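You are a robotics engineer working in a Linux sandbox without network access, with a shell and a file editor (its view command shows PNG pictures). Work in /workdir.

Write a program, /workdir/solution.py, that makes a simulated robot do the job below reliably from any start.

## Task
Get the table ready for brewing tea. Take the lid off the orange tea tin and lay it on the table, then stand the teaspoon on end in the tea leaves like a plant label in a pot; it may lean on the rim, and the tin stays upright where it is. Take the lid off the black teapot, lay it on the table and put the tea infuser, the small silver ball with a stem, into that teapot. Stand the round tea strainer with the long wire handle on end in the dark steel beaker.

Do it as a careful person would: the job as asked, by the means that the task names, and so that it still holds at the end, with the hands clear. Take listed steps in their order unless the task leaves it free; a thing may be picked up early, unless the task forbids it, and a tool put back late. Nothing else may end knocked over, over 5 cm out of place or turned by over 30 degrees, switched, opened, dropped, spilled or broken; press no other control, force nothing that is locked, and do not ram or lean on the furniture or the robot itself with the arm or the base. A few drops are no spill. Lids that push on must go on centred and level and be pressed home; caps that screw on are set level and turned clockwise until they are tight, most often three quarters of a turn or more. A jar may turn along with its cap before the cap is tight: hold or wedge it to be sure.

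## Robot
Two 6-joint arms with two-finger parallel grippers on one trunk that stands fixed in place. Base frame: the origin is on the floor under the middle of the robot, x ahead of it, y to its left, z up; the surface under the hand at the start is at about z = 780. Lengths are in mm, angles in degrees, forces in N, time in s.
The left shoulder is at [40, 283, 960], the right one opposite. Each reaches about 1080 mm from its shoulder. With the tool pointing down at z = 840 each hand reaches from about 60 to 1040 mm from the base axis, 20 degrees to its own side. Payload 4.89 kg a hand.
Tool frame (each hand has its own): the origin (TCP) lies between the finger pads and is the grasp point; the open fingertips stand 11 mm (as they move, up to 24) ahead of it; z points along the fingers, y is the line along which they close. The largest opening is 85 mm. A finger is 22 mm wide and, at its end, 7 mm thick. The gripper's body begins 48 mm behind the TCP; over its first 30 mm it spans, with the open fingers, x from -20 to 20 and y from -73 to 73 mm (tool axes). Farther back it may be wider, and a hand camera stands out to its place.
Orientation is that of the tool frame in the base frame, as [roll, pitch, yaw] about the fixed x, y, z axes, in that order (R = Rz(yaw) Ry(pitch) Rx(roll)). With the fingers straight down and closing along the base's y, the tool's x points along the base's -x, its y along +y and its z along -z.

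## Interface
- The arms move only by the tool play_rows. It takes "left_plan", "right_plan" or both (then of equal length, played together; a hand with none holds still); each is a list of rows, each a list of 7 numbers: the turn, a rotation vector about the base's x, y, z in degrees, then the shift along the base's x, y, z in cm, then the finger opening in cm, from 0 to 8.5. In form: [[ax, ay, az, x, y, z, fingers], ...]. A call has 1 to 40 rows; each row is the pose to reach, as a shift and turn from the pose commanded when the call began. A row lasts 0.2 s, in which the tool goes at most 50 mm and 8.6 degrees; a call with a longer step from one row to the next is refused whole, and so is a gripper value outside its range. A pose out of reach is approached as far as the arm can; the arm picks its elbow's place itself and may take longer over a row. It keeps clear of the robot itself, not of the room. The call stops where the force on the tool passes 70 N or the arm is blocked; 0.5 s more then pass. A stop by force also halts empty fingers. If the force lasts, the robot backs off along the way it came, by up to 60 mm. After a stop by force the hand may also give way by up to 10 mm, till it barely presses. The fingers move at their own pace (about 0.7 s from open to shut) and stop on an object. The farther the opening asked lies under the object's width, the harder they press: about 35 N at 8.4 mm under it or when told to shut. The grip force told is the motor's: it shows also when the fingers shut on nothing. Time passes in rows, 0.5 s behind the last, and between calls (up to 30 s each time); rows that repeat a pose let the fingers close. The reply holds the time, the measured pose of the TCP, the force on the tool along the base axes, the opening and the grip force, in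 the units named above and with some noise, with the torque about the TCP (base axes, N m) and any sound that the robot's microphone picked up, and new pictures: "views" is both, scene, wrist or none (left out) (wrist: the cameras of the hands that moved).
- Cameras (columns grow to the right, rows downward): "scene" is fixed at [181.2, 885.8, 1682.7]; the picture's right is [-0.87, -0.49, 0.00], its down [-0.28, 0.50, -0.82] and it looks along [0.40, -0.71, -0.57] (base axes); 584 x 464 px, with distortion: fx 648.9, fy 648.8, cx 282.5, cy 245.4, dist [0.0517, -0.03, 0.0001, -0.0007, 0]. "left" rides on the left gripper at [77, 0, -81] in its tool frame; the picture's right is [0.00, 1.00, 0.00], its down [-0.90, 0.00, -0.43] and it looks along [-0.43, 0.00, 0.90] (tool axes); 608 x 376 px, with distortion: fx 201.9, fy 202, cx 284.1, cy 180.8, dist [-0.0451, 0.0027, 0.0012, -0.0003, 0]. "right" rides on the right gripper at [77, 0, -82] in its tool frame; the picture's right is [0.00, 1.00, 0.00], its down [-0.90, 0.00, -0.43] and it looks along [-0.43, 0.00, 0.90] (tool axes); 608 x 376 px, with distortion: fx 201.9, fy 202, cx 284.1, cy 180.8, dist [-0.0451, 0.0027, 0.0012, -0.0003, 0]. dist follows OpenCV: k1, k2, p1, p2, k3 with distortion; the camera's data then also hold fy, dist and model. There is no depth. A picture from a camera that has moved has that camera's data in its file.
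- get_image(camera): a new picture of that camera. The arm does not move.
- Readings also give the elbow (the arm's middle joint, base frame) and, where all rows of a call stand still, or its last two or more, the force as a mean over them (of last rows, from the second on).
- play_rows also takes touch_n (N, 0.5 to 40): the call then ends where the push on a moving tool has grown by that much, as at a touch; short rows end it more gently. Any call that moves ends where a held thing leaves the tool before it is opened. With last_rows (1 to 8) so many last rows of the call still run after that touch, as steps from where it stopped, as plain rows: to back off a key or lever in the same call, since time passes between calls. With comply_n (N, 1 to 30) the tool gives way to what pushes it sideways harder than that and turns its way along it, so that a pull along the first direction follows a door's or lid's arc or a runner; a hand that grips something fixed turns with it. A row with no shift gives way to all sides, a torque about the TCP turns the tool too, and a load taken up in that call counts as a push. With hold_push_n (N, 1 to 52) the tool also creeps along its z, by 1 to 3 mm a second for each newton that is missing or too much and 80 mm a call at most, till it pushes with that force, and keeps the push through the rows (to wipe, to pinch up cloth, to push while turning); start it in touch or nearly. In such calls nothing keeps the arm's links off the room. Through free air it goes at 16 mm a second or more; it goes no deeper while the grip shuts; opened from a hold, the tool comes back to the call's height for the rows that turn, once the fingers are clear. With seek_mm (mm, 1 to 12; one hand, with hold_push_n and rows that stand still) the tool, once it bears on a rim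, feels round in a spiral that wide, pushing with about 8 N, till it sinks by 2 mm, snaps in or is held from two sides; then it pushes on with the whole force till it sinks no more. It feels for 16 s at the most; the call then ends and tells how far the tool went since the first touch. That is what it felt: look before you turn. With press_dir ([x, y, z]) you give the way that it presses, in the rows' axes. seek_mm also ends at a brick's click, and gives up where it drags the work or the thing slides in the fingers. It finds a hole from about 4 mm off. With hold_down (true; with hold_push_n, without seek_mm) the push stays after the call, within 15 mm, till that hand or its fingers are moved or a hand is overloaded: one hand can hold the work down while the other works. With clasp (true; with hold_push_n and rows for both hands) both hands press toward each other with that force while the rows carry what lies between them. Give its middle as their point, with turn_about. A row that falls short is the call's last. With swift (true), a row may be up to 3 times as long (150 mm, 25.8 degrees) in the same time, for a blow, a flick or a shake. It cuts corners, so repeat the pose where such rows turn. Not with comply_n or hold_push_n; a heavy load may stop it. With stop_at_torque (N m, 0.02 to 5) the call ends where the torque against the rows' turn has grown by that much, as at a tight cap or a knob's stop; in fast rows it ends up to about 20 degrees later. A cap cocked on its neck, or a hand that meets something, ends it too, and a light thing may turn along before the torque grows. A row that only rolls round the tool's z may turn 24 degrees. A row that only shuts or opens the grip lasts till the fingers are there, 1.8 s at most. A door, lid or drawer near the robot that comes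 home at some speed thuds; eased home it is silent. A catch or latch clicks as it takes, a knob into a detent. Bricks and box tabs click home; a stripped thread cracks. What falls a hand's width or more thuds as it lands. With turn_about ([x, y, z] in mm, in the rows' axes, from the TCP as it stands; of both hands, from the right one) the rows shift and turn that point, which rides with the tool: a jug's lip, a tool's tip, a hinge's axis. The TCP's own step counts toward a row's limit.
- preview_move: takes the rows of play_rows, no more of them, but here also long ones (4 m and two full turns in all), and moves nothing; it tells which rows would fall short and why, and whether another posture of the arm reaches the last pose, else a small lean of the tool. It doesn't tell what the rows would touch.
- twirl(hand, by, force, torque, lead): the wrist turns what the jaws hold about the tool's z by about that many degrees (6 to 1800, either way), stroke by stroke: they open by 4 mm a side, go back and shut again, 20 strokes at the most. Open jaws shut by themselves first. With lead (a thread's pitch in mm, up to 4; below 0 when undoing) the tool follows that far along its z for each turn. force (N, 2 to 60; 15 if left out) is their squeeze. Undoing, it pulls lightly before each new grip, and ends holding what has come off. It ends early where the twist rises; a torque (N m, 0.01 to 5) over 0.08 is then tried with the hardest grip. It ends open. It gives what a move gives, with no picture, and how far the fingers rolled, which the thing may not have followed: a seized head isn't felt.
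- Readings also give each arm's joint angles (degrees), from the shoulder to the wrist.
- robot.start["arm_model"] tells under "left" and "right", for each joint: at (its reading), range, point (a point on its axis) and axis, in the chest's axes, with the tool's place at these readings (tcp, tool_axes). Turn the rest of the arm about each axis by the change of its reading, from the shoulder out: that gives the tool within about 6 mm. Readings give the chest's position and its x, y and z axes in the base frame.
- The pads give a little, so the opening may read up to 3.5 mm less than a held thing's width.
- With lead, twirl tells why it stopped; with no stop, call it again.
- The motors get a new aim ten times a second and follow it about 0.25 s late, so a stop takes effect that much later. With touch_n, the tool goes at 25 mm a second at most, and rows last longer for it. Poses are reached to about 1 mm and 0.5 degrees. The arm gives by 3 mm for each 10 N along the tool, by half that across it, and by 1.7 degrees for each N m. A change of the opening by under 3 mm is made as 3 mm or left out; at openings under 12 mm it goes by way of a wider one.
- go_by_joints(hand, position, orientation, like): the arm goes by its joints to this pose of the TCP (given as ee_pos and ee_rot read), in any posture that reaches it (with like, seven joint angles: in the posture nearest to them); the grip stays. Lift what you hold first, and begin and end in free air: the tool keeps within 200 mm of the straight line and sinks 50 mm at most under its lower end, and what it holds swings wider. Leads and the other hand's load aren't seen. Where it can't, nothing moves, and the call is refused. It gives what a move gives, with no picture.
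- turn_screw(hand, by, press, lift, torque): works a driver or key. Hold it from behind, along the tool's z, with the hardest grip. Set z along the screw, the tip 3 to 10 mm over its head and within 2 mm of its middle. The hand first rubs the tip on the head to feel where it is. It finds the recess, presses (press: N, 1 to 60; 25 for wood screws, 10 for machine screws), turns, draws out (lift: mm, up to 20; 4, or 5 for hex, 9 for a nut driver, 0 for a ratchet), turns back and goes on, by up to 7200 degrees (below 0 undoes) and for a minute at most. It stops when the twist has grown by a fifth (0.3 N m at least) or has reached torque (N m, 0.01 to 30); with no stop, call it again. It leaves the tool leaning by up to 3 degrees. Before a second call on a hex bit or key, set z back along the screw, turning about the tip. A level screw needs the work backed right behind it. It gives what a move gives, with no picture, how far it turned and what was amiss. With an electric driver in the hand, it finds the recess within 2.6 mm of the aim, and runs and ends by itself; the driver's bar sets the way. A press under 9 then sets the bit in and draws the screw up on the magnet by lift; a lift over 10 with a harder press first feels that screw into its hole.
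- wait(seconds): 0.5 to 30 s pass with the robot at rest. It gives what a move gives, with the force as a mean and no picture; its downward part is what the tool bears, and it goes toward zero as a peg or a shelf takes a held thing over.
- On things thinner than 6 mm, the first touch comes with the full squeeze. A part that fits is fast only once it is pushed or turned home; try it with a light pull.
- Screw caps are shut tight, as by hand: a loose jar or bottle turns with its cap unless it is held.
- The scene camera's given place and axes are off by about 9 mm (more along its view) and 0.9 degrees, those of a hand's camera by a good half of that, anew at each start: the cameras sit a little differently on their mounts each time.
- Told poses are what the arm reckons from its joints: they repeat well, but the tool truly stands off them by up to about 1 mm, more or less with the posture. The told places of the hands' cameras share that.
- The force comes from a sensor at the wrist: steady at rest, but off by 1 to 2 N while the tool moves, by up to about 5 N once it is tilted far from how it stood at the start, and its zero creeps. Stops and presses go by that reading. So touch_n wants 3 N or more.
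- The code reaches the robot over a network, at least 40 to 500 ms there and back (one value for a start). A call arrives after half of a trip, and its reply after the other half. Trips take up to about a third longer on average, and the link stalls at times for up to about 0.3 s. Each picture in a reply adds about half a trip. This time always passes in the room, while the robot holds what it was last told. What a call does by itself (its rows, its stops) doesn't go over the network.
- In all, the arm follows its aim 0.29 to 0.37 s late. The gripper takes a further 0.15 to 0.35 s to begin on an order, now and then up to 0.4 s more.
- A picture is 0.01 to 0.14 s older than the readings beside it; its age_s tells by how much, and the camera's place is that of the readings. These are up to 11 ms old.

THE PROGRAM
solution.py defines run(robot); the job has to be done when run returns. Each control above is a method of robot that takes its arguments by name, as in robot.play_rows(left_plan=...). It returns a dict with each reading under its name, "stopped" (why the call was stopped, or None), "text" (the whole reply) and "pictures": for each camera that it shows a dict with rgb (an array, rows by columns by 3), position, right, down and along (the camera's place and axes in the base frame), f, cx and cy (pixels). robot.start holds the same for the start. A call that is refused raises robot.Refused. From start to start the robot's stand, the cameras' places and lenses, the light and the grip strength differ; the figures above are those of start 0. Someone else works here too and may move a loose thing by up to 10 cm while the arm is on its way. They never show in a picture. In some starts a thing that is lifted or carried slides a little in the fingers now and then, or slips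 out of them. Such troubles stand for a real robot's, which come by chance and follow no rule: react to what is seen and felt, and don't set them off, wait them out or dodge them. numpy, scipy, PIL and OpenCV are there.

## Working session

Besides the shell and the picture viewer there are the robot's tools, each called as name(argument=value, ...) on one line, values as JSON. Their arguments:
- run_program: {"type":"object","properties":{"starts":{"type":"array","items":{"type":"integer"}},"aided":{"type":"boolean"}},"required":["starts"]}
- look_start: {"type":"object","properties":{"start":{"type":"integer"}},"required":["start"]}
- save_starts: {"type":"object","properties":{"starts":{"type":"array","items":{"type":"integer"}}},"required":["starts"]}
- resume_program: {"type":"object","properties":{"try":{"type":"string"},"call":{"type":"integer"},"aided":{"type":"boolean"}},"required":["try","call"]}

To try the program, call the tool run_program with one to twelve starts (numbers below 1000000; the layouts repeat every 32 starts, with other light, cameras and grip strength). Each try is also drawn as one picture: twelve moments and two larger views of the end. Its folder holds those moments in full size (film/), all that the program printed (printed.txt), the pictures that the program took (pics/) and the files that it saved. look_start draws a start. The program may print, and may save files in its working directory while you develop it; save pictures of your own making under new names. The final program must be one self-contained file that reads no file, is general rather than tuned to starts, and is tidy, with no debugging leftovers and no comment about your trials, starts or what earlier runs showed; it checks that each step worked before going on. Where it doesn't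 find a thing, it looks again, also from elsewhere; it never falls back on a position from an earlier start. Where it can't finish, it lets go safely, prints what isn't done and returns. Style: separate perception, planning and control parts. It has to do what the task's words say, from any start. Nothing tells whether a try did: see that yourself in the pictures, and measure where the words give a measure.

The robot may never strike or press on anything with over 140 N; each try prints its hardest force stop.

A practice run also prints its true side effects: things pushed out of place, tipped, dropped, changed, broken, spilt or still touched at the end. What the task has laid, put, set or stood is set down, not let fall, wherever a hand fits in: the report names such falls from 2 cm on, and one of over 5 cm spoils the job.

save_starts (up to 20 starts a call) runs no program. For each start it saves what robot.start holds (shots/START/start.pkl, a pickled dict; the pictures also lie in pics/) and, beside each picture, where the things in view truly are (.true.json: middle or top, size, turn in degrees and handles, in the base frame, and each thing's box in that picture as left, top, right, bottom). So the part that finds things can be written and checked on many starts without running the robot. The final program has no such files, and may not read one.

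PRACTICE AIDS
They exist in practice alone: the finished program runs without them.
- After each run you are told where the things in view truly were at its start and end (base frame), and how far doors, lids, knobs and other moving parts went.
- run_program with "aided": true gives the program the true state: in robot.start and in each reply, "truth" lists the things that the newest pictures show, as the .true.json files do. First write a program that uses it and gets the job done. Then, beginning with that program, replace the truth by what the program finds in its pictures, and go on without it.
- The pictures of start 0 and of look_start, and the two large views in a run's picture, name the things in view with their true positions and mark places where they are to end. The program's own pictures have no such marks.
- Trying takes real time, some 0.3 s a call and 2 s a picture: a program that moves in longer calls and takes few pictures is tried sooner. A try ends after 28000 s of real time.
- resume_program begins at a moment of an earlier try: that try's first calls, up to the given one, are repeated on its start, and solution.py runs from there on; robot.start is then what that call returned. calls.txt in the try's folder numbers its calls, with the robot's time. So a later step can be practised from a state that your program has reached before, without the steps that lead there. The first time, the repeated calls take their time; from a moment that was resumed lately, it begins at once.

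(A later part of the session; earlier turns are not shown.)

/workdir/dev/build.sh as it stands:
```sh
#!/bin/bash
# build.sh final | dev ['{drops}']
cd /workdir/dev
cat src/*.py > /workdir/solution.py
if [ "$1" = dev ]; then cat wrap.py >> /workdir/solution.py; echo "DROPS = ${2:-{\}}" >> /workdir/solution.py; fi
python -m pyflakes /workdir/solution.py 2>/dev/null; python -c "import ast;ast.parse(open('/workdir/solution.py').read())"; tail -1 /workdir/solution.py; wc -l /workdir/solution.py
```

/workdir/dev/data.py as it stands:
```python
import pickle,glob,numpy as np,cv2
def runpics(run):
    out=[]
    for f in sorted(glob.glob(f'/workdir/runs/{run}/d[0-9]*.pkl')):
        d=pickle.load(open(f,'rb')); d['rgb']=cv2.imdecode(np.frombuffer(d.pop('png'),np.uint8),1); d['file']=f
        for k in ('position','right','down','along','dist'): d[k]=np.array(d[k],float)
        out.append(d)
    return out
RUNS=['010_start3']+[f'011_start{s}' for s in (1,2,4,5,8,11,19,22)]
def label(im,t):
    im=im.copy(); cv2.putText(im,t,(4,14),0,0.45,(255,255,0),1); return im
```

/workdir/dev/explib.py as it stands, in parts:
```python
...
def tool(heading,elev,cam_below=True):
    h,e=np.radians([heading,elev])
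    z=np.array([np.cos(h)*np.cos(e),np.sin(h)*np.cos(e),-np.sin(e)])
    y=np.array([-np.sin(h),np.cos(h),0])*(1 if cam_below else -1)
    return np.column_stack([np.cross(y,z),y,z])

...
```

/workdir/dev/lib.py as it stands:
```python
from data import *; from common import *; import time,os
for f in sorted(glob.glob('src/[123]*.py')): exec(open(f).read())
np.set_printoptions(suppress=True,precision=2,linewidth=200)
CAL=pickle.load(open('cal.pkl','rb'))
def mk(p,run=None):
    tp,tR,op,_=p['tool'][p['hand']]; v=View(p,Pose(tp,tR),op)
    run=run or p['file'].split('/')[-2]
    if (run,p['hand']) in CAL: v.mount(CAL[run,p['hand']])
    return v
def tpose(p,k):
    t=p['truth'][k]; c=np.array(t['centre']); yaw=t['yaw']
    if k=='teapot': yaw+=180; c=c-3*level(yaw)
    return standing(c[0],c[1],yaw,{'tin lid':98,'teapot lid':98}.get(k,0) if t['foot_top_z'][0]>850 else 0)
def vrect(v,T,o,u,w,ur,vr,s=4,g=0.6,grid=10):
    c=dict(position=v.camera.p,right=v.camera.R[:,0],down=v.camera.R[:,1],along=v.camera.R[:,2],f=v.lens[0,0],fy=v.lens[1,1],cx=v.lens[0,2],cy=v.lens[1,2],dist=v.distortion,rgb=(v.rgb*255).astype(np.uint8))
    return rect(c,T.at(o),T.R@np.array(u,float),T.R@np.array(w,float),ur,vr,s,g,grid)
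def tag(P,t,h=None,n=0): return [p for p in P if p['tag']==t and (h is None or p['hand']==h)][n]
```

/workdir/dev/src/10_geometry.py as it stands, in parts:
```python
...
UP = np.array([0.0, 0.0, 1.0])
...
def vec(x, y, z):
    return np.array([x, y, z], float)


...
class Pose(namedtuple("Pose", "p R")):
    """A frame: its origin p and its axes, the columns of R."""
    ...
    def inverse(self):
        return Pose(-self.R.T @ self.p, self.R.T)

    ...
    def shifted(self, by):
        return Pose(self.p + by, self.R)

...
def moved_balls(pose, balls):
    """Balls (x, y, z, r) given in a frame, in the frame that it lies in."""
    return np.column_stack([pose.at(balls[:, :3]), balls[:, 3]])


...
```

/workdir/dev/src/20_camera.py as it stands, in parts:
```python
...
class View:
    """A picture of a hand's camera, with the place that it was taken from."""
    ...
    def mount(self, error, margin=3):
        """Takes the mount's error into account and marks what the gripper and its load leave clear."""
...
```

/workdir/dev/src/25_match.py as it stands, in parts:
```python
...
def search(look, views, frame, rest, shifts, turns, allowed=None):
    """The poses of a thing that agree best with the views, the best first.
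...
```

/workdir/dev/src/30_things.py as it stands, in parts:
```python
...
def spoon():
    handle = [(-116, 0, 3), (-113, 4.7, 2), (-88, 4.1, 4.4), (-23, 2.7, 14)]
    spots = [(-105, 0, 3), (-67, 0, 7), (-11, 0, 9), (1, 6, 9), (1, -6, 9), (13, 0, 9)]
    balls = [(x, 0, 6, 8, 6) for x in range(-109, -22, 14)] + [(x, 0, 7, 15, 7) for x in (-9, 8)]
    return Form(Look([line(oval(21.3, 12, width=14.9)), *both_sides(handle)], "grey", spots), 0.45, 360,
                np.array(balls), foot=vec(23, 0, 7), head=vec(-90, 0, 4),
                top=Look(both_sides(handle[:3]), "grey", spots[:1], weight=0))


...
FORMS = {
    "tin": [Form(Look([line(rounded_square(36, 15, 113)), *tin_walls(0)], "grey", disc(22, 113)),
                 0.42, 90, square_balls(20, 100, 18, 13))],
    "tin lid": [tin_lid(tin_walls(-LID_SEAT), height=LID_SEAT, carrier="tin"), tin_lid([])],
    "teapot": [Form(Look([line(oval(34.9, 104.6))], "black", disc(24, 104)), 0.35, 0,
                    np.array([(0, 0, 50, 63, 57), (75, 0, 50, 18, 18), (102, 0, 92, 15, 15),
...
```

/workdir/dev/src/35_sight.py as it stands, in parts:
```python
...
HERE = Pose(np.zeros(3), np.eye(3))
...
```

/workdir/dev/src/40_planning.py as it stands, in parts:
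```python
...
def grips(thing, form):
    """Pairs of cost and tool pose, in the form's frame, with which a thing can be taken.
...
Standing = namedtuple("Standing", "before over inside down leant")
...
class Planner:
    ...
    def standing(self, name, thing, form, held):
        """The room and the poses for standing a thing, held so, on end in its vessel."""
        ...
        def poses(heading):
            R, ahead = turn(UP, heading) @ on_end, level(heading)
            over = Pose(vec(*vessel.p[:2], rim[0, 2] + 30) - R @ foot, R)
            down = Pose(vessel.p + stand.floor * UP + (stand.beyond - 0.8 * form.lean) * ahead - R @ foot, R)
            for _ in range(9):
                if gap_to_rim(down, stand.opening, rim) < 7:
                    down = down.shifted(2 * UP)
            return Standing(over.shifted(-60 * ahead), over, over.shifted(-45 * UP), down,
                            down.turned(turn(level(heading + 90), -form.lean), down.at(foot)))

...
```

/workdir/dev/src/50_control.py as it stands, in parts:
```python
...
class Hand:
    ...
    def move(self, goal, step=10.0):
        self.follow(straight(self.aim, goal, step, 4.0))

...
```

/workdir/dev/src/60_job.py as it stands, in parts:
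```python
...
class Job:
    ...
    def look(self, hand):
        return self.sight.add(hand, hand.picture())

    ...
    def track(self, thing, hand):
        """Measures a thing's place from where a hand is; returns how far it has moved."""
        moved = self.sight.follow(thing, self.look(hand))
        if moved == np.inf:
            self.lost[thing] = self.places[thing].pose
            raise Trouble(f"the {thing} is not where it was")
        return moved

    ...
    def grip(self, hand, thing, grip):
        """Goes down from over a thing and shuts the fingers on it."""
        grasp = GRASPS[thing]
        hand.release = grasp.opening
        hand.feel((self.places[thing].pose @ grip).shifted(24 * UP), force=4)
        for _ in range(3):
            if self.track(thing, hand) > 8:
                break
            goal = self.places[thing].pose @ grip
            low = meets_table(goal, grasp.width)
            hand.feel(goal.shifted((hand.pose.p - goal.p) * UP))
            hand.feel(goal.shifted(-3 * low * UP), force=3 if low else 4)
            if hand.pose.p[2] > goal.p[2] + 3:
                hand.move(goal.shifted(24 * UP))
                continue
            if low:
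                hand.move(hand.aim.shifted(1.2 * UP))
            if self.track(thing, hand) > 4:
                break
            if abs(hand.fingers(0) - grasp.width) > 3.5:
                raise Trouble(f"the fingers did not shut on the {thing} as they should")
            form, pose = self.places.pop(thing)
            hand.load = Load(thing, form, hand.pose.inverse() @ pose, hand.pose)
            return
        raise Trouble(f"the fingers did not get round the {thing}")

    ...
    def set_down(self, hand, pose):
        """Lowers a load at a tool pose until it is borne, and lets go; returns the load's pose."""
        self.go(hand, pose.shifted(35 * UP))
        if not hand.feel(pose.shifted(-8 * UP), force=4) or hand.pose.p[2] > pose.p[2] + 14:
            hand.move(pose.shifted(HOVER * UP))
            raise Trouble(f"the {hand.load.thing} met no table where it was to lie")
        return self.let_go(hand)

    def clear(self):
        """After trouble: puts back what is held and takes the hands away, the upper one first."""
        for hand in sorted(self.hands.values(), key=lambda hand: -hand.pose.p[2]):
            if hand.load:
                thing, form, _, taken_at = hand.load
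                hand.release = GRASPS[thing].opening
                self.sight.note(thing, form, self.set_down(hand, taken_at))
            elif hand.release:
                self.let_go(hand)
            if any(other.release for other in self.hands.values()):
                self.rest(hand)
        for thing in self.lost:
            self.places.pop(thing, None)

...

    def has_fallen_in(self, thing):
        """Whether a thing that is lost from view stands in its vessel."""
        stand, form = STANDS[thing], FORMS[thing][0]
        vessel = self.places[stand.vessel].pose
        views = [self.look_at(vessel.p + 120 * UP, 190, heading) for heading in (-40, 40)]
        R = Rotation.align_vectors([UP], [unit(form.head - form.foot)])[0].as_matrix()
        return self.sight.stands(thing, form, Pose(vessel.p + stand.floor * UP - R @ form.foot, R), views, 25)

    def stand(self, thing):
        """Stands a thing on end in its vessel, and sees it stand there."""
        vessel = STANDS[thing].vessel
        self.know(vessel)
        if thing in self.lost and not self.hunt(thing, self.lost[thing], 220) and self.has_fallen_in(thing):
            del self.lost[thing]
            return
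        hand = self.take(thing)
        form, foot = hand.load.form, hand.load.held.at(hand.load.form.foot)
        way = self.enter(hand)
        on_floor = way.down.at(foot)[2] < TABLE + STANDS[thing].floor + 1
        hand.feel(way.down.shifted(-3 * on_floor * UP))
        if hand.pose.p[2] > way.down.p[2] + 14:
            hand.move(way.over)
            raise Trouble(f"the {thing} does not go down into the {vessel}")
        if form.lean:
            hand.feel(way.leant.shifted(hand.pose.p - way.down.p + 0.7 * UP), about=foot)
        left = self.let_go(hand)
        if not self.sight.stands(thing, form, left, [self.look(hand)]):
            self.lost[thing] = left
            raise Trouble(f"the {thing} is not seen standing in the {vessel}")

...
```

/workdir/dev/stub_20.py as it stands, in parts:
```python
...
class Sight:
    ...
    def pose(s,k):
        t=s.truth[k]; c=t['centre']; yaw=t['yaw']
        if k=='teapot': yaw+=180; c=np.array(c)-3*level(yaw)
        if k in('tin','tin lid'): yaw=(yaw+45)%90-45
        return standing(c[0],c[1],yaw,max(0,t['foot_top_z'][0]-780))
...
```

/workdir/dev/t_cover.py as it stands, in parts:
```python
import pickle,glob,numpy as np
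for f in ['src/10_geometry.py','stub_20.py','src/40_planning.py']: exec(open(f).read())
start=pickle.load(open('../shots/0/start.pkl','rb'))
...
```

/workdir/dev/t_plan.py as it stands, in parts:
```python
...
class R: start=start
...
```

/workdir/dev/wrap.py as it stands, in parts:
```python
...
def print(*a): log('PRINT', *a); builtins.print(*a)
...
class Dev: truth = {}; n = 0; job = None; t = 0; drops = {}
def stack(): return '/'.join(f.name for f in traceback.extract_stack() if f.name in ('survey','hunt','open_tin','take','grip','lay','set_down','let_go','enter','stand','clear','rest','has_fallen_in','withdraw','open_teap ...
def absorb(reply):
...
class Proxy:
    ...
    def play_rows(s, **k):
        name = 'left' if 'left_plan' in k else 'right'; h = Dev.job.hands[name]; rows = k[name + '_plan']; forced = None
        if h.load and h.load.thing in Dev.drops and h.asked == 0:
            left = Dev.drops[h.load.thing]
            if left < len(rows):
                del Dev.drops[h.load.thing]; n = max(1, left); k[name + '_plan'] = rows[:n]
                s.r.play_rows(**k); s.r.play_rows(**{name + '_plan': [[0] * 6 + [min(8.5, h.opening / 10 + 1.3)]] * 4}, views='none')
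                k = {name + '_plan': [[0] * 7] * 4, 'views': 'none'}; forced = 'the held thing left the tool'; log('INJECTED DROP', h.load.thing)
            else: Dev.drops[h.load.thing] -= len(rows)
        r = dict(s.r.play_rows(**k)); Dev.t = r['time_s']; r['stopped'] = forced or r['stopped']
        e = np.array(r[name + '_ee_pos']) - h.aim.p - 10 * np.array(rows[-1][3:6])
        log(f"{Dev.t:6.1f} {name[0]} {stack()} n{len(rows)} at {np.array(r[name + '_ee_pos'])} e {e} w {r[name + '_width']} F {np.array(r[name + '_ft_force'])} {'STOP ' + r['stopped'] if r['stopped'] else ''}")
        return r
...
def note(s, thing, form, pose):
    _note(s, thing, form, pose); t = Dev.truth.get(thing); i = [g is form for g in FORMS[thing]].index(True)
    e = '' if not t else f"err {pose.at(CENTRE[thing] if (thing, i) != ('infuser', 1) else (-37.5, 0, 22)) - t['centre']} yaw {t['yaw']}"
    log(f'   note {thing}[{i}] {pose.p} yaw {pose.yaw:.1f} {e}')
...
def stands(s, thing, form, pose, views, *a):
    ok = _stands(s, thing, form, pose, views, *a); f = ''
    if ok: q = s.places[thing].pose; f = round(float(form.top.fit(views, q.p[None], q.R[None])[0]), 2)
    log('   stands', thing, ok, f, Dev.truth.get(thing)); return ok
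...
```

```bash
cd /workdir/dev && cat > t_over.py <<'E'
from lib import *
for tagname,vessel,thing in (('over teapot','teapot','infuser'),('over tin','tin','spoon'),('in tin','tin','spoon'),('over beaker','beaker','strainer')):
  out=[]
  for r in RUNS:
    for p in runpics(r):
        if p['tag']!=tagname: continue
        tp,tR,op,_=p['tool'][p['hand']]; tool=Pose(tp,tR); T=tpose(p,vessel); row=[]
        f=FORMS[thing][0]; g=min(grips(thing,f),key=lambda c:c[0])[1]
        for carried in ((),moved_balls(tool@g.inverse(),f.balls)):
            v=View(p,tool,op,carried); v.mount(CAL[r,p['hand']]); F=FORMS[vessel][0]
            m=search(F.look,[v],T,HERE,(10,10,0),(0,0,10*bool(F.symmetry)))[0]
            row+=[m.fit,*(m.pose.p-T.p)[:2]]
        out.append(row)
  print(tagname); print(np.array(out))
E
python t_over.py; grep -h -A2 "stand/enter$" ../runs/014_start21/log.txt | tail -7
```

```text
1019.3 PIC 123 left stand/enter
   INHAND strainer [0.1 0.7 1.3] tilt 76
   nearby beaker fit 0.67 off 0.6
--
1026.2 PIC 124 left stand/enter
   INHAND strainer [0.1 0.9 0.7] tilt 76
   nearby beaker fit 0.73 off 1.5Traceback (most recent call last):
  File "/workdir/dev/t_over.py", line 8, in <module>
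    f=FORMS[thing][0]; g=min(grips(thing,f),key=lambda c:c[0])[1]
                             ^^^^^
NameError: name 'grips' is not defined
```

```bash
cd /workdir/dev && sed -i "s/\[123\]\*/[1234]*/" lib.py && python t_over.py
```

```text
over teapot
[[ 0.37  1.25  1.    0.65  1.25  1.  ]
 [ 0.46 -0.25  1.    0.7   0.75  0.5 ]
 [ 0.42  1.    1.25  0.7   1.25  1.  ]
 [ 0.39  1.    0.5   0.67  1.25  0.25]
 [ 0.42 -2.83 -1.58  0.69 -1.25 -1.25]
 [ 0.41  1.    0.25  0.68  1.25 -0.25]
 [ 0.41  0.5  -0.25  0.64  0.   -0.75]
 [ 0.4  -4.08 -0.75  0.69  0.25  0.5 ]]
over tin
[[ 0.57 -1.    0.    0.56  2.    0.  ]
 [ 0.46 -0.75 -0.25  0.45  0.    0.  ]
 [ 0.51  0.75  1.75  0.54  0.5   1.5 ]
 [ 0.5  -1.95 -0.78  0.52 -1.95 -0.78]
 [ 0.54  1.    0.25  0.55  2.25 -0.75]
 [ 0.55 -1.83 -1.25  0.53 -1.33 -1.5 ]
 [ 0.58 -2.25  0.25  0.57 -2.5   0.25]
 [ 0.57 -1.   -0.5   0.56  2.   -0.5 ]]
in tin
[[ 0.64  0.75  0.    0.62 -0.5  -0.25]
 [ 0.46 -0.25  0.25  0.63 -0.5   0.25]
 [ 0.49 -0.25  1.    0.61  0.5   0.5 ]
 [ 0.56 -0.31  0.18  0.69 -2.59 -0.95]
 [ 0.5   2.5   0.25  0.62  2.25  0.75]
 [ 0.45 -1.25 -1.5   0.62 -1.25 -1.5 ]
 [ 0.58  1.5  -0.25  0.64  0.75 -0.75]
 [ 0.52  0.75  0.5   0.63  0.75  0.25]]
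over beaker
[[ 0.63  0.25  0.25  0.66  0.5   0.25]
 [ 0.68  0.5   1.    0.71  0.75  0.25]
 [ 0.59  0.5   0.5   0.64  0.75  0.  ]
 [ 0.64 -1.58  0.75  0.66 -1.    1.  ]
 [ 0.61  0.25  0.75  0.63  0.25  0.75]
 [ 0.6  -1.   -1.    0.61 -1.   -1.  ]
 [ 0.62  0.    0.    0.67  0.    0.  ]
 [ 0.65  0.25  0.    0.68  0.25  0.  ]]
```

```bash
cd /workdir/dev && cat > ed.py <<'E'
def sub(path, old, new, count=1):
    path='/workdir/dev/'+path
    s=open(path).read()
    assert s.count(old)>=1, (path, old)
    open(path,'w').write(s.replace(old,new,count))
E
python - <<'E'
from ed import sub
sub('src/40_planning.py','Standing(over.shifted(-60 * ahead), over,','Standing(over.shifted(R[:, 2] * (-70, -70, 0)), over,')
sub('src/30_things.py','head=vec(-90, 0, 4)','head=vec(-83, 0, 4)')
sub('src/60_job.py','''        for _ in range(3):
            if self.track(thing, hand) > 8:
                break
            goal = self.places[thing].pose @ grip
''','''        for aside in (0, 2.5, -2.5):
            if self.track(thing, hand) > 8:
                break
            goal = self.places[thing].pose @ grip
            goal = goal.shifted(aside * goal.R[:, 1])
''')
sub('src/60_job.py','''            if low:
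                hand.move(hand.aim.shifted(1.2 * UP))
''','')
sub('src/60_job.py','''                self.sight.note(thing, form, self.set_down(hand, taken_at))
''','''                left = self.set_down(hand, taken_at)
                self.sight.note(thing, form, standing(*left.p[:2], left.yaw, form.height))
''')
sub('src/60_job.py','way.down.p + 0.7 * UP), about=foot)','way.down.p + 2 * UP), force=4, about=foot)')
sub('src/60_job.py','''        if not self.sight.stands(thing, form, left, [self.look(hand)]):
''','''        if not (self.sight.stands(thing, form, left, [self.look(hand)]) or self.is_inside(thing)):
''')
sub('src/60_job.py','self.has_fallen_in(thing)','self.is_inside(thing)')
sub('src/60_job.py','''    def has_fallen_in(self, thing):
        """Whether a thing that is lost from view stands in its vessel."""''','''    def is_inside(self, thing):
        """Whether two views from above show a thing standing in its vessel."""''')
sub('wrap.py','has_fallen_in','is_inside')
sub('wrap.py',"F {np.array(r[name + '_ft_force'])}","F {np.array(r[name + '_ft_force'])} T {np.array(r[name + '_torque']).round(2).tolist()}")
E
python t_plan.py 2>&1 | tail -20; ./build.sh dev
```

```text
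   spoon left [710. 136. 807.] head -90 z[ 0.    0.54 -0.84] room 52 [870. 153. 910.] head -18 z[ 0.81 -0.27 -0.52] foot [891. 146. 796.] rimgap 7.0 0.02
   teapot lid right [ 830. -150.  925.] head -0 z[ 0. -0. -1.]  0.01
   infuser right [ 650. -150.  896.] head 0 z[ 0.  0. -1.] room 124 [ 830. -150.  903.] head 19 z[ 0.  0. -1.] foot [ 830. -150.  787.] rimgap 9.6 0.02
   strainer left [683.  20. 819.] head 0 z[-0.54  0.   -0.84] room 95 [789. 302. 933.] head -9 z[ 0.67 -0.11 -0.73] foot [791. 302. 784.] rimgap 32.9 0.03
[True, True, True, True, True, True]
[True, True, True, True, True, True]
-50 right [812. 150. 830.] head 0 z[ 0.74  0.   -0.67] left [830. 150. 894.] head -180 z[-0.  0. -1.] 0.32
   spoon left [660. 136. 807.] head -90 z[ 0.    0.54 -0.84] room 50 [820. 154. 910.] head -19 z[ 0.81 -0.28 -0.52] foot [841. 146. 796.] rimgap 7.0 0.02
   teapot lid right [ 780. -150.  925.] head -0 z[ 0. -0. -1.]  0.02
   infuser right [ 600. -150.  896.] head 0 z[ 0.  0. -1.] room 124 [ 780. -150.  903.] head 21 z[ 0.  0. -1.] foot [ 780. -150.  787.] rimgap 9.5 0.03
   strainer left [633.  20. 819.] head 0 z[-0.54  0.   -0.84] room 96 [739. 302. 933.] head -10 z[ 0.67 -0.12 -0.73] foot [741. 302. 784.] rimgap 32.9 0.03
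[True, True, True, True, True, True]
[True, True, True, True, True, True]
-100 right [762. 150. 830.] head 0 z[ 0.74  0.   -0.67] left [780. 150. 894.] head -180 z[-0.  0. -1.] 0.51
   spoon left [610. 136. 807.] head -90 z[ 0.    0.54 -0.84] room 47 [770. 154. 910.] head -21 z[ 0.8  -0.3  -0.52] foot [791. 146. 796.] rimgap 7.0 0.02
   teapot lid right [ 730. -150.  925.] head -0 z[ 0. -0. -1.]  0.01
   infuser right [ 550. -150.  896.] head 0 z[ 0.  0. -1.] room 124 [ 730. -150.  903.] head 22 z[ 0.  0. -1.] foot [ 730. -150.  787.] rimgap 9.5 0.03
   strainer left [583.  20. 819.] head 0 z[-0.54  0.   -0.84] room 96 [689. 302. 933.] head -11 z[ 0.67 -0.13 -0.73] foot [691. 302. 784.] rimgap 32.9 0.02
[True, True, True, True, True, True]
[True, True, True, True, True, True]
DROPS = {}
1542 /workdir/solution.py
```

run_program(starts=[18,20,21,23,24,25], aided=true)

```text
start 18: the program ran to its end; ended at 282 s after 131 calls; force stops 0; side effects: none; picture: runs/015_start18/film.png
truly, at the start (base frame, mm): tea strainer middle [580.0, 20.0, 804.0], turned 0.0 degrees; beaker top [750.0, 300.0, 784.0], turned -90.0 degrees; tea tin middle [830.0, 150.0, 836.0], turned -90.0 degrees; teaspoon middle [660.0, 180.0, 787.0], turned 90.0 degrees; teapot lid middle [780.0, -150.0, 896.0], turned -90.0 degrees; tea infuser middle [600.0, -150.0, 835.0], turned -90.0 degrees; steel beaker middle [750.0, 300.0, 833.0], turned -90.0 degrees; dark teapot middle [780.0, -147.0, 833.0], turned -90.0 degrees; lid middle [830.0, 150.0, 887.0], turned -90.0 degrees
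truly, at the end (base frame, mm): tea strainer middle [720.0, 305.0, 877.0], turned 3.0 degrees; beaker top [750.0, 300.0, 784.0], turned -90.0 degrees; tea tin middle [830.0, 151.0, 836.0], turned -90.0 degrees; teaspoon middle [816.0, 164.0, 854.0], turned -37.0 degrees; tea tin top [830.0, 151.0, 784.0], turned -90.0 degrees; teapot lid middle [920.0, -230.0, 798.0], turned -90.0 degrees; slab table guest end top [870.0, 0.0, 780.0], turned -90.0 degrees; tea infuser middle [780.0, -149.0, 842.0], turned -64.0 degrees; guest teapot top [780.0, -150.0, 787.0], turned -90.0 degrees; steel beaker middle [750.0, 300.0, 833.0], turned -90.0 degrees
The table is ready for brewing tea.

start 20: the program ran to its end; ended at 361 s after 198 calls; force stops 0; side effects: none; picture: runs/015_start20/film.png
truly, at the start (base frame, mm): tea strainer middle [580.0, 20.0, 804.0], turned 0.0 degrees; beaker top [750.0, 300.0, 784.0], turned -90.0 degrees; tea tin middle [830.0, 150.0, 836.0], turned -90.0 degrees; teaspoon middle [660.0, 180.0, 787.0], turned 90.0 degrees; tea tin top [830.0, 150.0, 784.0], turned -90.0 degrees; teapot lid middle [780.0, -150.0, 896.0], turned -90.0 degrees; slab table guest end top [870.0, 0.0, 780.0], turned -90.0 degrees; tea infuser middle [600.0, -150.0, 835.0], turned -90.0 degrees; dark teapot middle [780.0, -147.0, 833.0], turned -90.0 degrees; steel beaker middle [750.0, 300.0, 833.0], turned -90.0 degrees; lid middle [830.0, 150.0, 887.0], turned -90.0 degrees
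truly, at the end (base frame, mm): tea strainer middle [580.0, 20.0, 804.0], turned 0.0 degrees; beaker top [750.0, 300.0, 784.0], turned -90.0 degrees; tea tin middle [830.0, 150.0, 836.0], turned -90.0 degrees; teaspoon middle [777.0, 502.0, 787.0], turned -174.0 degrees; tea tin top [830.0, 150.0, 784.0], turned -90.0 degrees; teapot lid middle [780.0, -150.0, 896.0], turned -90.0 degrees; slab table guest end top [870.0, 0.0, 780.0], turned -90.0 degrees; tea infuser middle [600.0, -150.0, 835.0], turned -90.0 degrees; lid middle [962.0, 390.0, 789.0], turned -170.0 degrees; steel beaker middle [750.0, 300.0, 833.0], turned -90.0 degrees
Trouble: the tin lid slipped out of the fingers.
Trouble: the tin lid slipped out of the fingers.
Trouble: the spoon slipped out of the fingers.
Trouble: the spoon slipped out of the fingers.
Trouble: the left hand stopped on its way: it fell short.
Trouble: the left hand stopped on its way: it fell short.
Trouble: the left hand stopped on its way: it fell short.
Trouble: the left hand stopped on its way: it fell short.
Trouble: the left hand stopped on its way: it fell short.
Trouble: the left hand stopped on its way: it fell short.
Trouble: the left hand stopped on its way: it fell short.
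Trouble: the left hand stopped on its way: it fell short.
Trouble: the left hand stopped on its way: it fell short.
Trouble: the left hand stopped on its way: it fell short.
Trouble: the left hand stopped on its way: it fell short.
Trouble: the left hand stopped on its way: it fell short.
Trouble: the left hand stopped on its way: it fell short.
Trouble: the left hand stopped on its way: it fell short.
Trouble: the left hand stopped on its way: it fell short.
Trouble: the left hand stopped on its way: it fell short.
Trouble: the left hand stopped on its way: it fell short.
Trouble: the left hand stopped on its way: it fell short.
Not done: stand the teaspoon in the tin; take the lid off the teapot; put the infuser into the teapot; stand the strainer in the beaker.

start 21: the program ran to its end; ended at 371 s after 155 calls; force stops 0; side effects: none; picture: runs/015_start21/film.png
truly, at the start (base frame, mm): tea strainer middle [580.0, 20.0, 804.0], turned 0.0 degrees; beaker top [750.0, 300.0, 784.0], turned -90.0 degrees; tea tin middle [830.0, 150.0, 836.0], turned -90.0 degrees; teaspoon middle [660.0, 180.0, 787.0], turned 90.0 degrees; tea tin top [830.0, 150.0, 784.0], turned -90.0 degrees; teapot lid middle [780.0, -150.0, 896.0], turned -90.0 degrees; tea infuser middle [600.0, -150.0, 835.0], turned -90.0 degrees; dark teapot middle [780.0, -147.0, 833.0], turned -90.0 degrees; steel beaker middle [750.0, 300.0, 833.0], turned -90.0 degrees
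truly, at the end (base frame, mm): tea strainer middle [875.0, 279.0, 783.0], turned 176.0 degrees; beaker top [746.0, 300.0, 784.0], turned -90.0 degrees; tea tin middle [830.0, 149.0, 836.0], turned -89.0 degrees; teaspoon middle [814.0, 160.0, 854.0], turned -39.0 degrees; tea tin top [830.0, 149.0, 784.0], turned -89.0 degrees; teapot lid middle [661.0, -270.0, 798.0], turned -90.0 degrees; slab table guest end top [870.0, 0.0, 780.0], turned -90.0 degrees; tea infuser middle [780.0, -150.0, 842.0], turned -73.0 degrees; steel beaker middle [746.0, 300.0, 833.0], turned -90.0 degrees
Trouble: the strainer is not seen standing in the beaker.
Trouble: there is no room to take the strainer.
Trouble: there is no room to take the strainer.
Trouble: there is no room to take the strainer.
Trouble: there is no room to take the strainer.
Not done: stand the strainer in the beaker.

start 23: the program ran to its end; ended at 422 s after 219 calls; force stops 0; side effects: none; picture: runs/015_start23/film.png
truly, at the start (base frame, mm): tea strainer middle [580.0, 20.0, 804.0], turned 0.0 degrees; beaker top [750.0, 300.0, 784.0], turned -90.0 degrees; tea tin middle [830.0, 150.0, 836.0], turned -90.0 degrees; teaspoon middle [660.0, 180.0, 787.0], turned 90.0 degrees; tea tin top [830.0, 150.0, 784.0], turned -90.0 degrees; teapot lid middle [780.0, -150.0, 896.0], turned -90.0 degrees; slab table guest end top [870.0, 0.0, 780.0], turned -90.0 degrees; tea infuser middle [600.0, -150.0, 835.0], turned -90.0 degrees; dark teapot middle [780.0, -147.0, 833.0], turned -90.0 degrees
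truly, at the end (base frame, mm): tea strainer middle [773.0, 287.0, 876.0], turned -29.0 degrees; beaker top [750.0, 300.0, 784.0], turned -90.0 degrees; tea tin middle [830.0, 149.0, 836.0], turned -90.0 degrees; teaspoon middle [659.0, 138.0, 788.0], turned 110.0 degrees; tea tin top [830.0, 149.0, 784.0], turned -90.0 degrees; teapot lid middle [681.0, -330.0, 798.0], turned -95.0 degrees; slab table guest end top [870.0, 0.0, 780.0], turned -90.0 degrees; tea infuser middle [780.0, -151.0, 842.0], turned -70.0 degrees; steel beaker middle [750.0, 300.0, 833.0], turned -90.0 degrees
Trouble: the tin lid slipped out of the fingers.
Trouble: the spoon slipped out of the fingers.
Trouble: the spoon slipped out of the fingers.
Trouble: the spoon slipped out of the fingers.
Trouble: the fingers did not get round the spoon.
Trouble: the fingers did not get round the spoon.
Trouble: the strainer slipped out of the fingers.
Not done: stand the teaspoon in the tin.

start 24: the program ran to its end; ended at 456 s after 203 calls; force stops 0; side effects: none; picture: runs/015_start24/film.png
truly, at the start (base frame, mm): tea strainer middle [580.0, 20.0, 804.0], turned 0.0 degrees; beaker top [750.0, 300.0, 784.0], turned -90.0 degrees; tea tin middle [830.0, 150.0, 836.0], turned -90.0 degrees; teaspoon middle [660.0, 180.0, 787.0], turned 90.0 degrees; teapot lid middle [780.0, -150.0, 896.0], turned -90.0 degrees; slab table guest end top [870.0, 0.0, 780.0], turned -90.0 degrees; tea infuser middle [600.0, -150.0, 835.0], turned -90.0 degrees; guest teapot top [780.0, -150.0, 787.0], turned -90.0 degrees; steel beaker middle [750.0, 300.0, 833.0], turned -90.0 degrees; lid middle [830.0, 150.0, 887.0], turned -90.0 degrees; dark teapot middle [780.0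, -147.0, 833.0], turned -90.0 degrees
truly, at the end (base frame, mm): tea strainer middle [731.0, 277.0, 877.0], turned 53.0 degrees; beaker top [750.0, 300.0, 784.0], turned -90.0 degrees; tea tin middle [830.0, 151.0, 836.0], turned -90.0 degrees; teaspoon middle [659.0, 180.0, 787.0], turned 90.0 degrees; tea tin top [830.0, 151.0, 784.0], turned -90.0 degrees; teapot lid middle [900.0, -269.0, 798.0], turned -90.0 degrees; guest teapot top [780.0, -150.0, 787.0], turned -90.0 degrees; steel beaker middle [750.0, 300.0, 833.0], turned -90.0 degrees
Trouble: the tin is nowhere to be seen.
Not done: stand the teaspoon in the tin.

start 25: the program ran to its end; ended at 486 s after 228 calls; force stops 0; side effects: none; picture: runs/015_start25/film.png
truly, at the start (base frame, mm): tea strainer middle [580.0, 20.0, 804.0], turned 0.0 degrees; beaker top [750.0, 300.0, 784.0], turned -90.0 degrees; tea tin middle [830.0, 150.0, 836.0], turned -90.0 degrees; teaspoon middle [660.0, 180.0, 787.0], turned 90.0 degrees; teapot lid middle [780.0, -150.0, 896.0], turned -90.0 degrees; slab table guest end top [870.0, 0.0, 780.0], turned -90.0 degrees; tea infuser middle [600.0, -150.0, 835.0], turned -90.0 degrees; dark teapot middle [780.0, -147.0, 833.0], turned -90.0 degrees; steel beaker middle [750.0, 300.0, 833.0], turned -90.0 degrees; lid middle [830.0, 150.0, 887.0], turned -90.0 degrees
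truly, at the end (base frame, mm): tea strainer middle [720.0, 305.0, 877.0], turned -11.0 degrees; beaker top [750.0, 300.0, 784.0], turned -90.0 degrees; tea tin middle [830.0, 151.0, 836.0], turned -90.0 degrees; teaspoon middle [681.0, 448.0, 787.0], turned -176.0 degrees; tea tin top [830.0, 151.0, 784.0], turned -90.0 degrees; teapot lid middle [920.0, -250.0, 798.0], turned -93.0 degrees; slab table guest end top [870.0, 0.0, 780.0], turned -90.0 degrees; tea infuser middle [780.0, -151.0, 842.0], turned -65.0 degrees; guest teapot top [780.0, -150.0, 787.0], turned -90.0 degrees; steel beaker middle [750.0, 300.0, 833.0], turned -90.0 degrees
Trouble: the spoon slipped out of the fingers.
Trouble: the fingers did not shut on the spoon as they should.
Trouble: the spoon slipped out of the fingers.
Trouble: the spoon slipped out of the fingers.
Trouble: the spoon slipped out of the fingers.
Not done: stand the teaspoon in the tin.
```

```bash
cd /workdir/runs; f() { awk -v a="$2" -v b="$3" '{ if ($1+0>0) t=$1+0; if (t>=a && t<=b) print }' $1/log.txt | grep -v "PIC\|nearby\|rest/go\|hunt/go" | sed 's/the force on the tool changed.*/touch/; s/; the commanded.*//; s/stopped in row/row/; s/ T \[.*\] / /' | cut -c1-175; }; declare -f f > ../dev/fn.sh; f 015_start25 95 330
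```

```text
  95.9 l open_tin/grip/fingers n3 at [829.6 151.3 893.7] e [ 0.  -0.1  0.3] w 81.5 F [-0.4  0.2  0.1] 
  98.2 l open_tin/move n7 at [829.4 151.9 906.1] e [-0.2  0.5  0.7] w 81.5 F [-0.3 -0.1 -0.4] 
 100.1 l open_tin/move n5 at [829.  152.1 943.8] e [-0.6  0.7  0.4] w 81.5 F [0.  0.4 0.2] 
   bare [888.4 391.3] True
 105.6 l open_tin/lay/set_down/go n22 at [863.3 252.2 925.5] e [-0.5  0.1  0.3] w 81.5 F [-0.7 -0.5  0.3] 
 110.9 l open_tin/lay/set_down/go n22 at [884.6 356.9 906.8] e [-0.5  0.3  0.5] w 81.5 F [0.1 0.1 0.2] 
 113.8 l open_tin/lay/set_down/go n10 at [888.7 392.1 830.9] e [-0.4 -0.   0.2] w 81.5 F [0.  0.3 0.4] 
 116.4 l open_tin/lay/set_down/feel n12 at [888.8 392.2 802. ] e [-0.3  0.1 14.3] w 81.5 F [-0.4  0.5  0.9] STOP row 10 (left hand): touch
 118.3 l open_tin/lay/set_down/let_go/fingers n3 at [888.8 392.3 802. ] e [0.  0.1 0. ] w 85.3 F [-0.6  0.8  0.4] 
 120.5 l open_tin/lay/set_down/let_go/move n7 at [888.4 392.3 862.1] e [-0.2 -0.1  0.1] w 85.3 F [-0.5  0.1 -0.6] 
   note tin lid[1] [888.2 391.4 780. ] yaw 0.5 err [ 58.2 240.4 -98. ] yaw -90.0
   TRUTH tin lid [830.0, 151.0, 887.0] -> [890.0, 392.0, 789.0] yaw -90.0 -> -90.0 tilt 0 z [780.0, 798.0]
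   note tin lid[1] [889.4 392.7 780. ] yaw 0.5 err [-0.6  0.7  0. ] yaw -90.0
 130.1 r open_tin/let_go/fingers n3 at [810.4 150.5 830.1] e [-0.5  0.2  0.1] w 85.3 F [ 0.1 -4.2 -1.5] 
 132.6 r open_tin/let_go/move n8 at [765.8 150.  870. ] e [-0.5  0.2 -0.1] w 85.3 F [ 0.1 -3.7 -2.5] 
 143.7 l stand/take/go n15 at [660.3 135.5 856.7] e [ 0.2 -0.3  0.1] w 27.5 F [ 0.1  0.4 -0.2] 
   TRUTH spoon [660.0, 180.0, 787.0] -> [611.0, 158.0, 787.0] yaw 90.0 -> 97.0 tilt 2 z [779.0, 795.0]
   note spoon[0] [605.7 205.5 780. ] yaw 96.8 err [0.3 0.9 0. ] yaw 97.0
   find spoon True 0.58 reach 130 cpu 0.2
 145.8 l stand/take/go n3 at [616.3 116.  856.7] e [-0.1  0.1 -0.1] w 27.5 F [ 0.6  0.1 -0.5] 
   note spoon[0] [603.9 204.8 780. ] yaw 98.3 err [0.7 0.3 0. ] yaw 97.0
 148.8 l stand/take/grip/feel n8 at [617.  116.1 830.6] e [ 0.   0.7 -0.2] w 27.5 F [-0.2  0.3  0.3] 
   note spoon[0] [604.7 204.6 780. ] yaw 97.8 err [1.1 0.1 0. ] yaw 97.0
 150.7 l stand/take/grip/feel n2 at [616.4 114.5 830.6] e [-0.6 -0.7  0. ] w 27.5 F [-0.2  0.6 -0.7] 
 153.1 l stand/take/grip/feel n8 at [616.9 114.5 806.9] e [-0.1 -0.7  3.1] w 27.5 F [-0.7 -0.3  1.1] STOP row 8 (left hand): touch
   note spoon[0] [605.  204.4 780. ] yaw 96.3 err [ 0.2 -0.3  0. ] yaw 97.0
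 155.6 l stand/take/grip/fingers n3 at [617.  114.5 807.4] e [0.1 0.  0.5] w 8.7 F [0.6 0.  1.9] 
 157.7 l stand/take/move n6 at [616.1 114.4 856.9] e [-0.8 -0.1  0. ] w 8.7 F [ 0.1  0.  -1.2] 
 163.3 l stand/enter/go n22 at [ 761.9  166.9 1059.6] e [-0.7 -0.1  0.4] w 8.7 F [ 0.5  2.4 -0.9] 
 165.1 l stand/enter/go n5 at [ 748.3  181.7 1035.8] e [-0.2 -0.  -0.2] w 8.7 F [0.6 3.1 0.4] 
   INHAND spoon [1.6 0.1 0.6] tilt 92
   find tin False  reach 130 cpu 0.2
   find tin False  reach 170 cpu 0.3
   find tin False  reach 170 cpu 0.3
   find tin False  reach 170 cpu 0.3
   INHAND spoon [-8.7  0.2  3.4] tilt 67
   find tin False  reach 170 cpu 0.3
   INHAND spoon [-8.5  0.2  3.3] tilt 68
   find tin False  reach 170 cpu 0.3
   find tin False  reach 170 cpu 0.2
   INHAND spoon [-16.2   0.2   2.5] tilt 42
   find tin False  reach 170 cpu 0.2
   find tin False  reach 170 cpu 0.3
   INHAND spoon [-15.   -0.2   3.4] tilt 57
   find tin False  reach 170 cpu 0.2
   note tin[0] [275.5 129.2 780. ] yaw -1.4 err [-554.5  -21.8    0. ] yaw -90.0
   find tin True 0.46 reach 170 cpu 0.3
   find tin False  reach 60 cpu 0.2
   find tin False  reach 170 cpu 0.2
PRINT Trouble: the spoon slipped out of the fingers.
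 258.5 l clear/let_go/fingers n3 at [ 564.9  440.6 1120.7] e [ 0.5  0.3 -0.6] w 28.1 F [-0.7  0.   0.3] 
 261.0 l clear/let_go/move n8 at [ 564.2  440.5 1180.7] e [-0.1  0.2 -0.6] w 28.1 F [-0.6 -0.2 -0.3] 
   TRUTH spoon [457.0, 400.0, 1079.0] -> [639.0, 423.0, 787.0] yaw 180.0 -> 158.0 tilt 18 z [776.0, 799.0]
   note tin[0] [829.2 151.3 780. ] yaw -3.2 err [-0.8  0.3  0. ] yaw -90.0
   find tin True 0.59 reach 170 cpu 0.2
   note tin[0] [829.1 151.  780. ] yaw -3.2 err [-0.9  0.   0. ] yaw -90.0
   find tin True 0.7 reach 60 cpu 0.2
   note spoon[0] [590.6 448.6 780. ] yaw 154.5 err [-6.   5.3  0. ] yaw 158.0
   find spoon True 0.46 reach 170 cpu 0.3
   note spoon[0] [594.1 444.4 780. ] yaw 156.6 err [-1.7  2.7  0. ] yaw 158.0
   find spoon True 0.58 reach 60 cpu 0.2
 280.2 l stand/take/go n10 at [674.9 409.4 857.4] e [ 0.2 -0.1  0.7] w 28.1 F [ 0.  -0.3  0.4] 
   note spoon[0] [597.4 443.2 780. ] yaw 156.6 err [1.6 1.6 0. ] yaw 158.0
 283.1 l stand/take/grip/feel n8 at [677.3 408.3 830.4] e [-0.7 -0.1 -0.3] w 28.1 F [-0.3 -0.7  0.6] 
   note spoon[0] [597.5 442.9 780. ] yaw 156.8 err [1.7 1.5 0. ] yaw 158.0
 284.9 l stand/take/grip/feel n2 at [678.5 408.7 830.6] e [0.3 0.3 0.2] w 28.1 F [-0.4 -0.1 -0.1] 
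 287.3 l stand/take/grip/feel n8 at [678.2 408.8 806.5] e [0.  0.4 2.8] w 28.1 F [-0.4 -0.4  1. ] STOP row 8 (left hand): touch
   note spoon[0] [597.3 443.3 780. ] yaw 156.6 err [1.5 1.6 0. ] yaw 158.0
 289.6 l stand/take/grip/fingers n3 at [678.3 408.8 808. ] e [0.1 0.  1.5] w 2.9 F [-0.3 -0.4  3.6] 
PRINT Trouble: the fingers did not shut on the spoon as they should.
 291.7 l clear/let_go/fingers n3 at [678.4 408.6 806.8] e [ 0.1 -0.2 -1.2] w 28.1 F [-0.1 -0.2  0.1] 
 294.0 l clear/let_go/move n7 at [694.9 400.9 863.4] e [-0.5 -0.1 -1.6] w 28.1 F [-0.4  0.   0.4] 
 295.3 l stand/take/go n2 at [678.  408.7 856.7] e [ 0.1  0.3 -0. ] w 28.1 F [ 0.2 -0.3 -0.2] 
   TRUTH spoon [639.0, 423.0, 787.0] -> [636.0, 412.0, 787.0] yaw 158.0 -> 177.0 tilt 18 z [776.0, 799.0]
   note spoon[0] [587.7 417.4 780. ] yaw 175.9 err [-1.4  2.   0. ] yaw 177.0
   find spoon True 0.6 reach 130 cpu 0.2
 297.6 l stand/take/go n4 at [675.5 410.6 857.2] e [ 0.2 -0.4  0.5] w 28.1 F [ 0.2 -0.7  0.4] 
   note spoon[0] [587.7 417.1 780. ] yaw 176.1 err [-1.4  1.9  0. ] yaw 177.0
 300.6 l stand/take/grip/feel n8 at [675.4 410.7 830.5] e [ 0.1 -0.5 -0.2] w 28.1 F [-0.5 -0.2  0.7] 
   note spoon[0] [588.3 417.3 780. ] yaw 175.9 err [-0.9  1.9  0. ] yaw 177.0
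 302.3 l stand/take/grip/feel n2 at [675.8 412.  830.9] e [-0.   1.   0.4] w 28.1 F [-0.1 -0.6  0.5] 
 304.7 l stand/take/grip/feel n8 at [676.3 412.1 806.6] e [0.5 1.1 2.9] w 28.1 F [-0.2 -0.5  1.4] STOP row 8 (left hand): touch
   note spoon[0] [589.9 417.  780. ] yaw 176.1 err [0.7 1.8 0. ] yaw 177.0
 307.2 l stand/take/grip/fingers n3 at [676.3 412.1 807.1] e [0.  0.  0.5] w 8.4 F [ 0.4 -0.9  2.5] 
 309.3 l stand/take/move n6 at [676.1 412.1 856.2] e [-0.2  0.  -0.4] w 2.3 F [-0.3 -0.6 -0.3] 
PRINT Trouble: the spoon slipped out of the fingers.
 313.9 l clear/let_go/fingers n3 at [676.1 412.1 856.1] e [-0.2  0.  -0.5] w 28.1 F [-0.3 -0.7 -0.1] 
 316.5 l clear/let_go/move n8 at [694.5 411.3 913.6] e [-0.4  0.6 -0. ] w 28.1 F [-0.3 -0.7  0.1] 
   TRUTH spoon [636.0, 412.0, 787.0] -> [644.0, 413.0, 788.0] yaw 177.0 -> -160.0 tilt 176 z [777.0, 799.0]
   note spoon[0] [595.4 398.3 780. ] yaw -162.1 err [-3.9 -0.2 -1. ] yaw -160.0
   find spoon True 0.46 reach 170 cpu 0.3
   note spoon[0] [595.5 397.8 780. ] yaw -161.8 err [-3.8 -0.5 -1. ] yaw -160.0
   find spoon True 0.46 reach 60 cpu 0.2
 323.9 l stand/take/go n7 at [682.4 425.9 856.7] e [-0.  -0.5  0.1] w 28.1 F [ 0.2 -1.1  1.1] 
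   note spoon[0] [599.7 398.8 780. ] yaw -160.2 err [-0.1  1.7 -1. ] yaw -160.0
 326.9 l stand/take/grip/feel n8 at [686.2 430.3 830.4] e [ 0.4  0.6 -0.2] w 28.1 F [ 0.  -1.   1.1] 
   note spoon[0] [604.4 401.4 780. ] yaw -161.0 err [ 4.9  3.7 -1. ] yaw -160.0
 328.8 l stand/take/grip/feel n3 at [690.8 431.1 830.9] e [-0.1 -0.1  0.5] w 28.1 F [-0.4 -1.3  0.8] 
```

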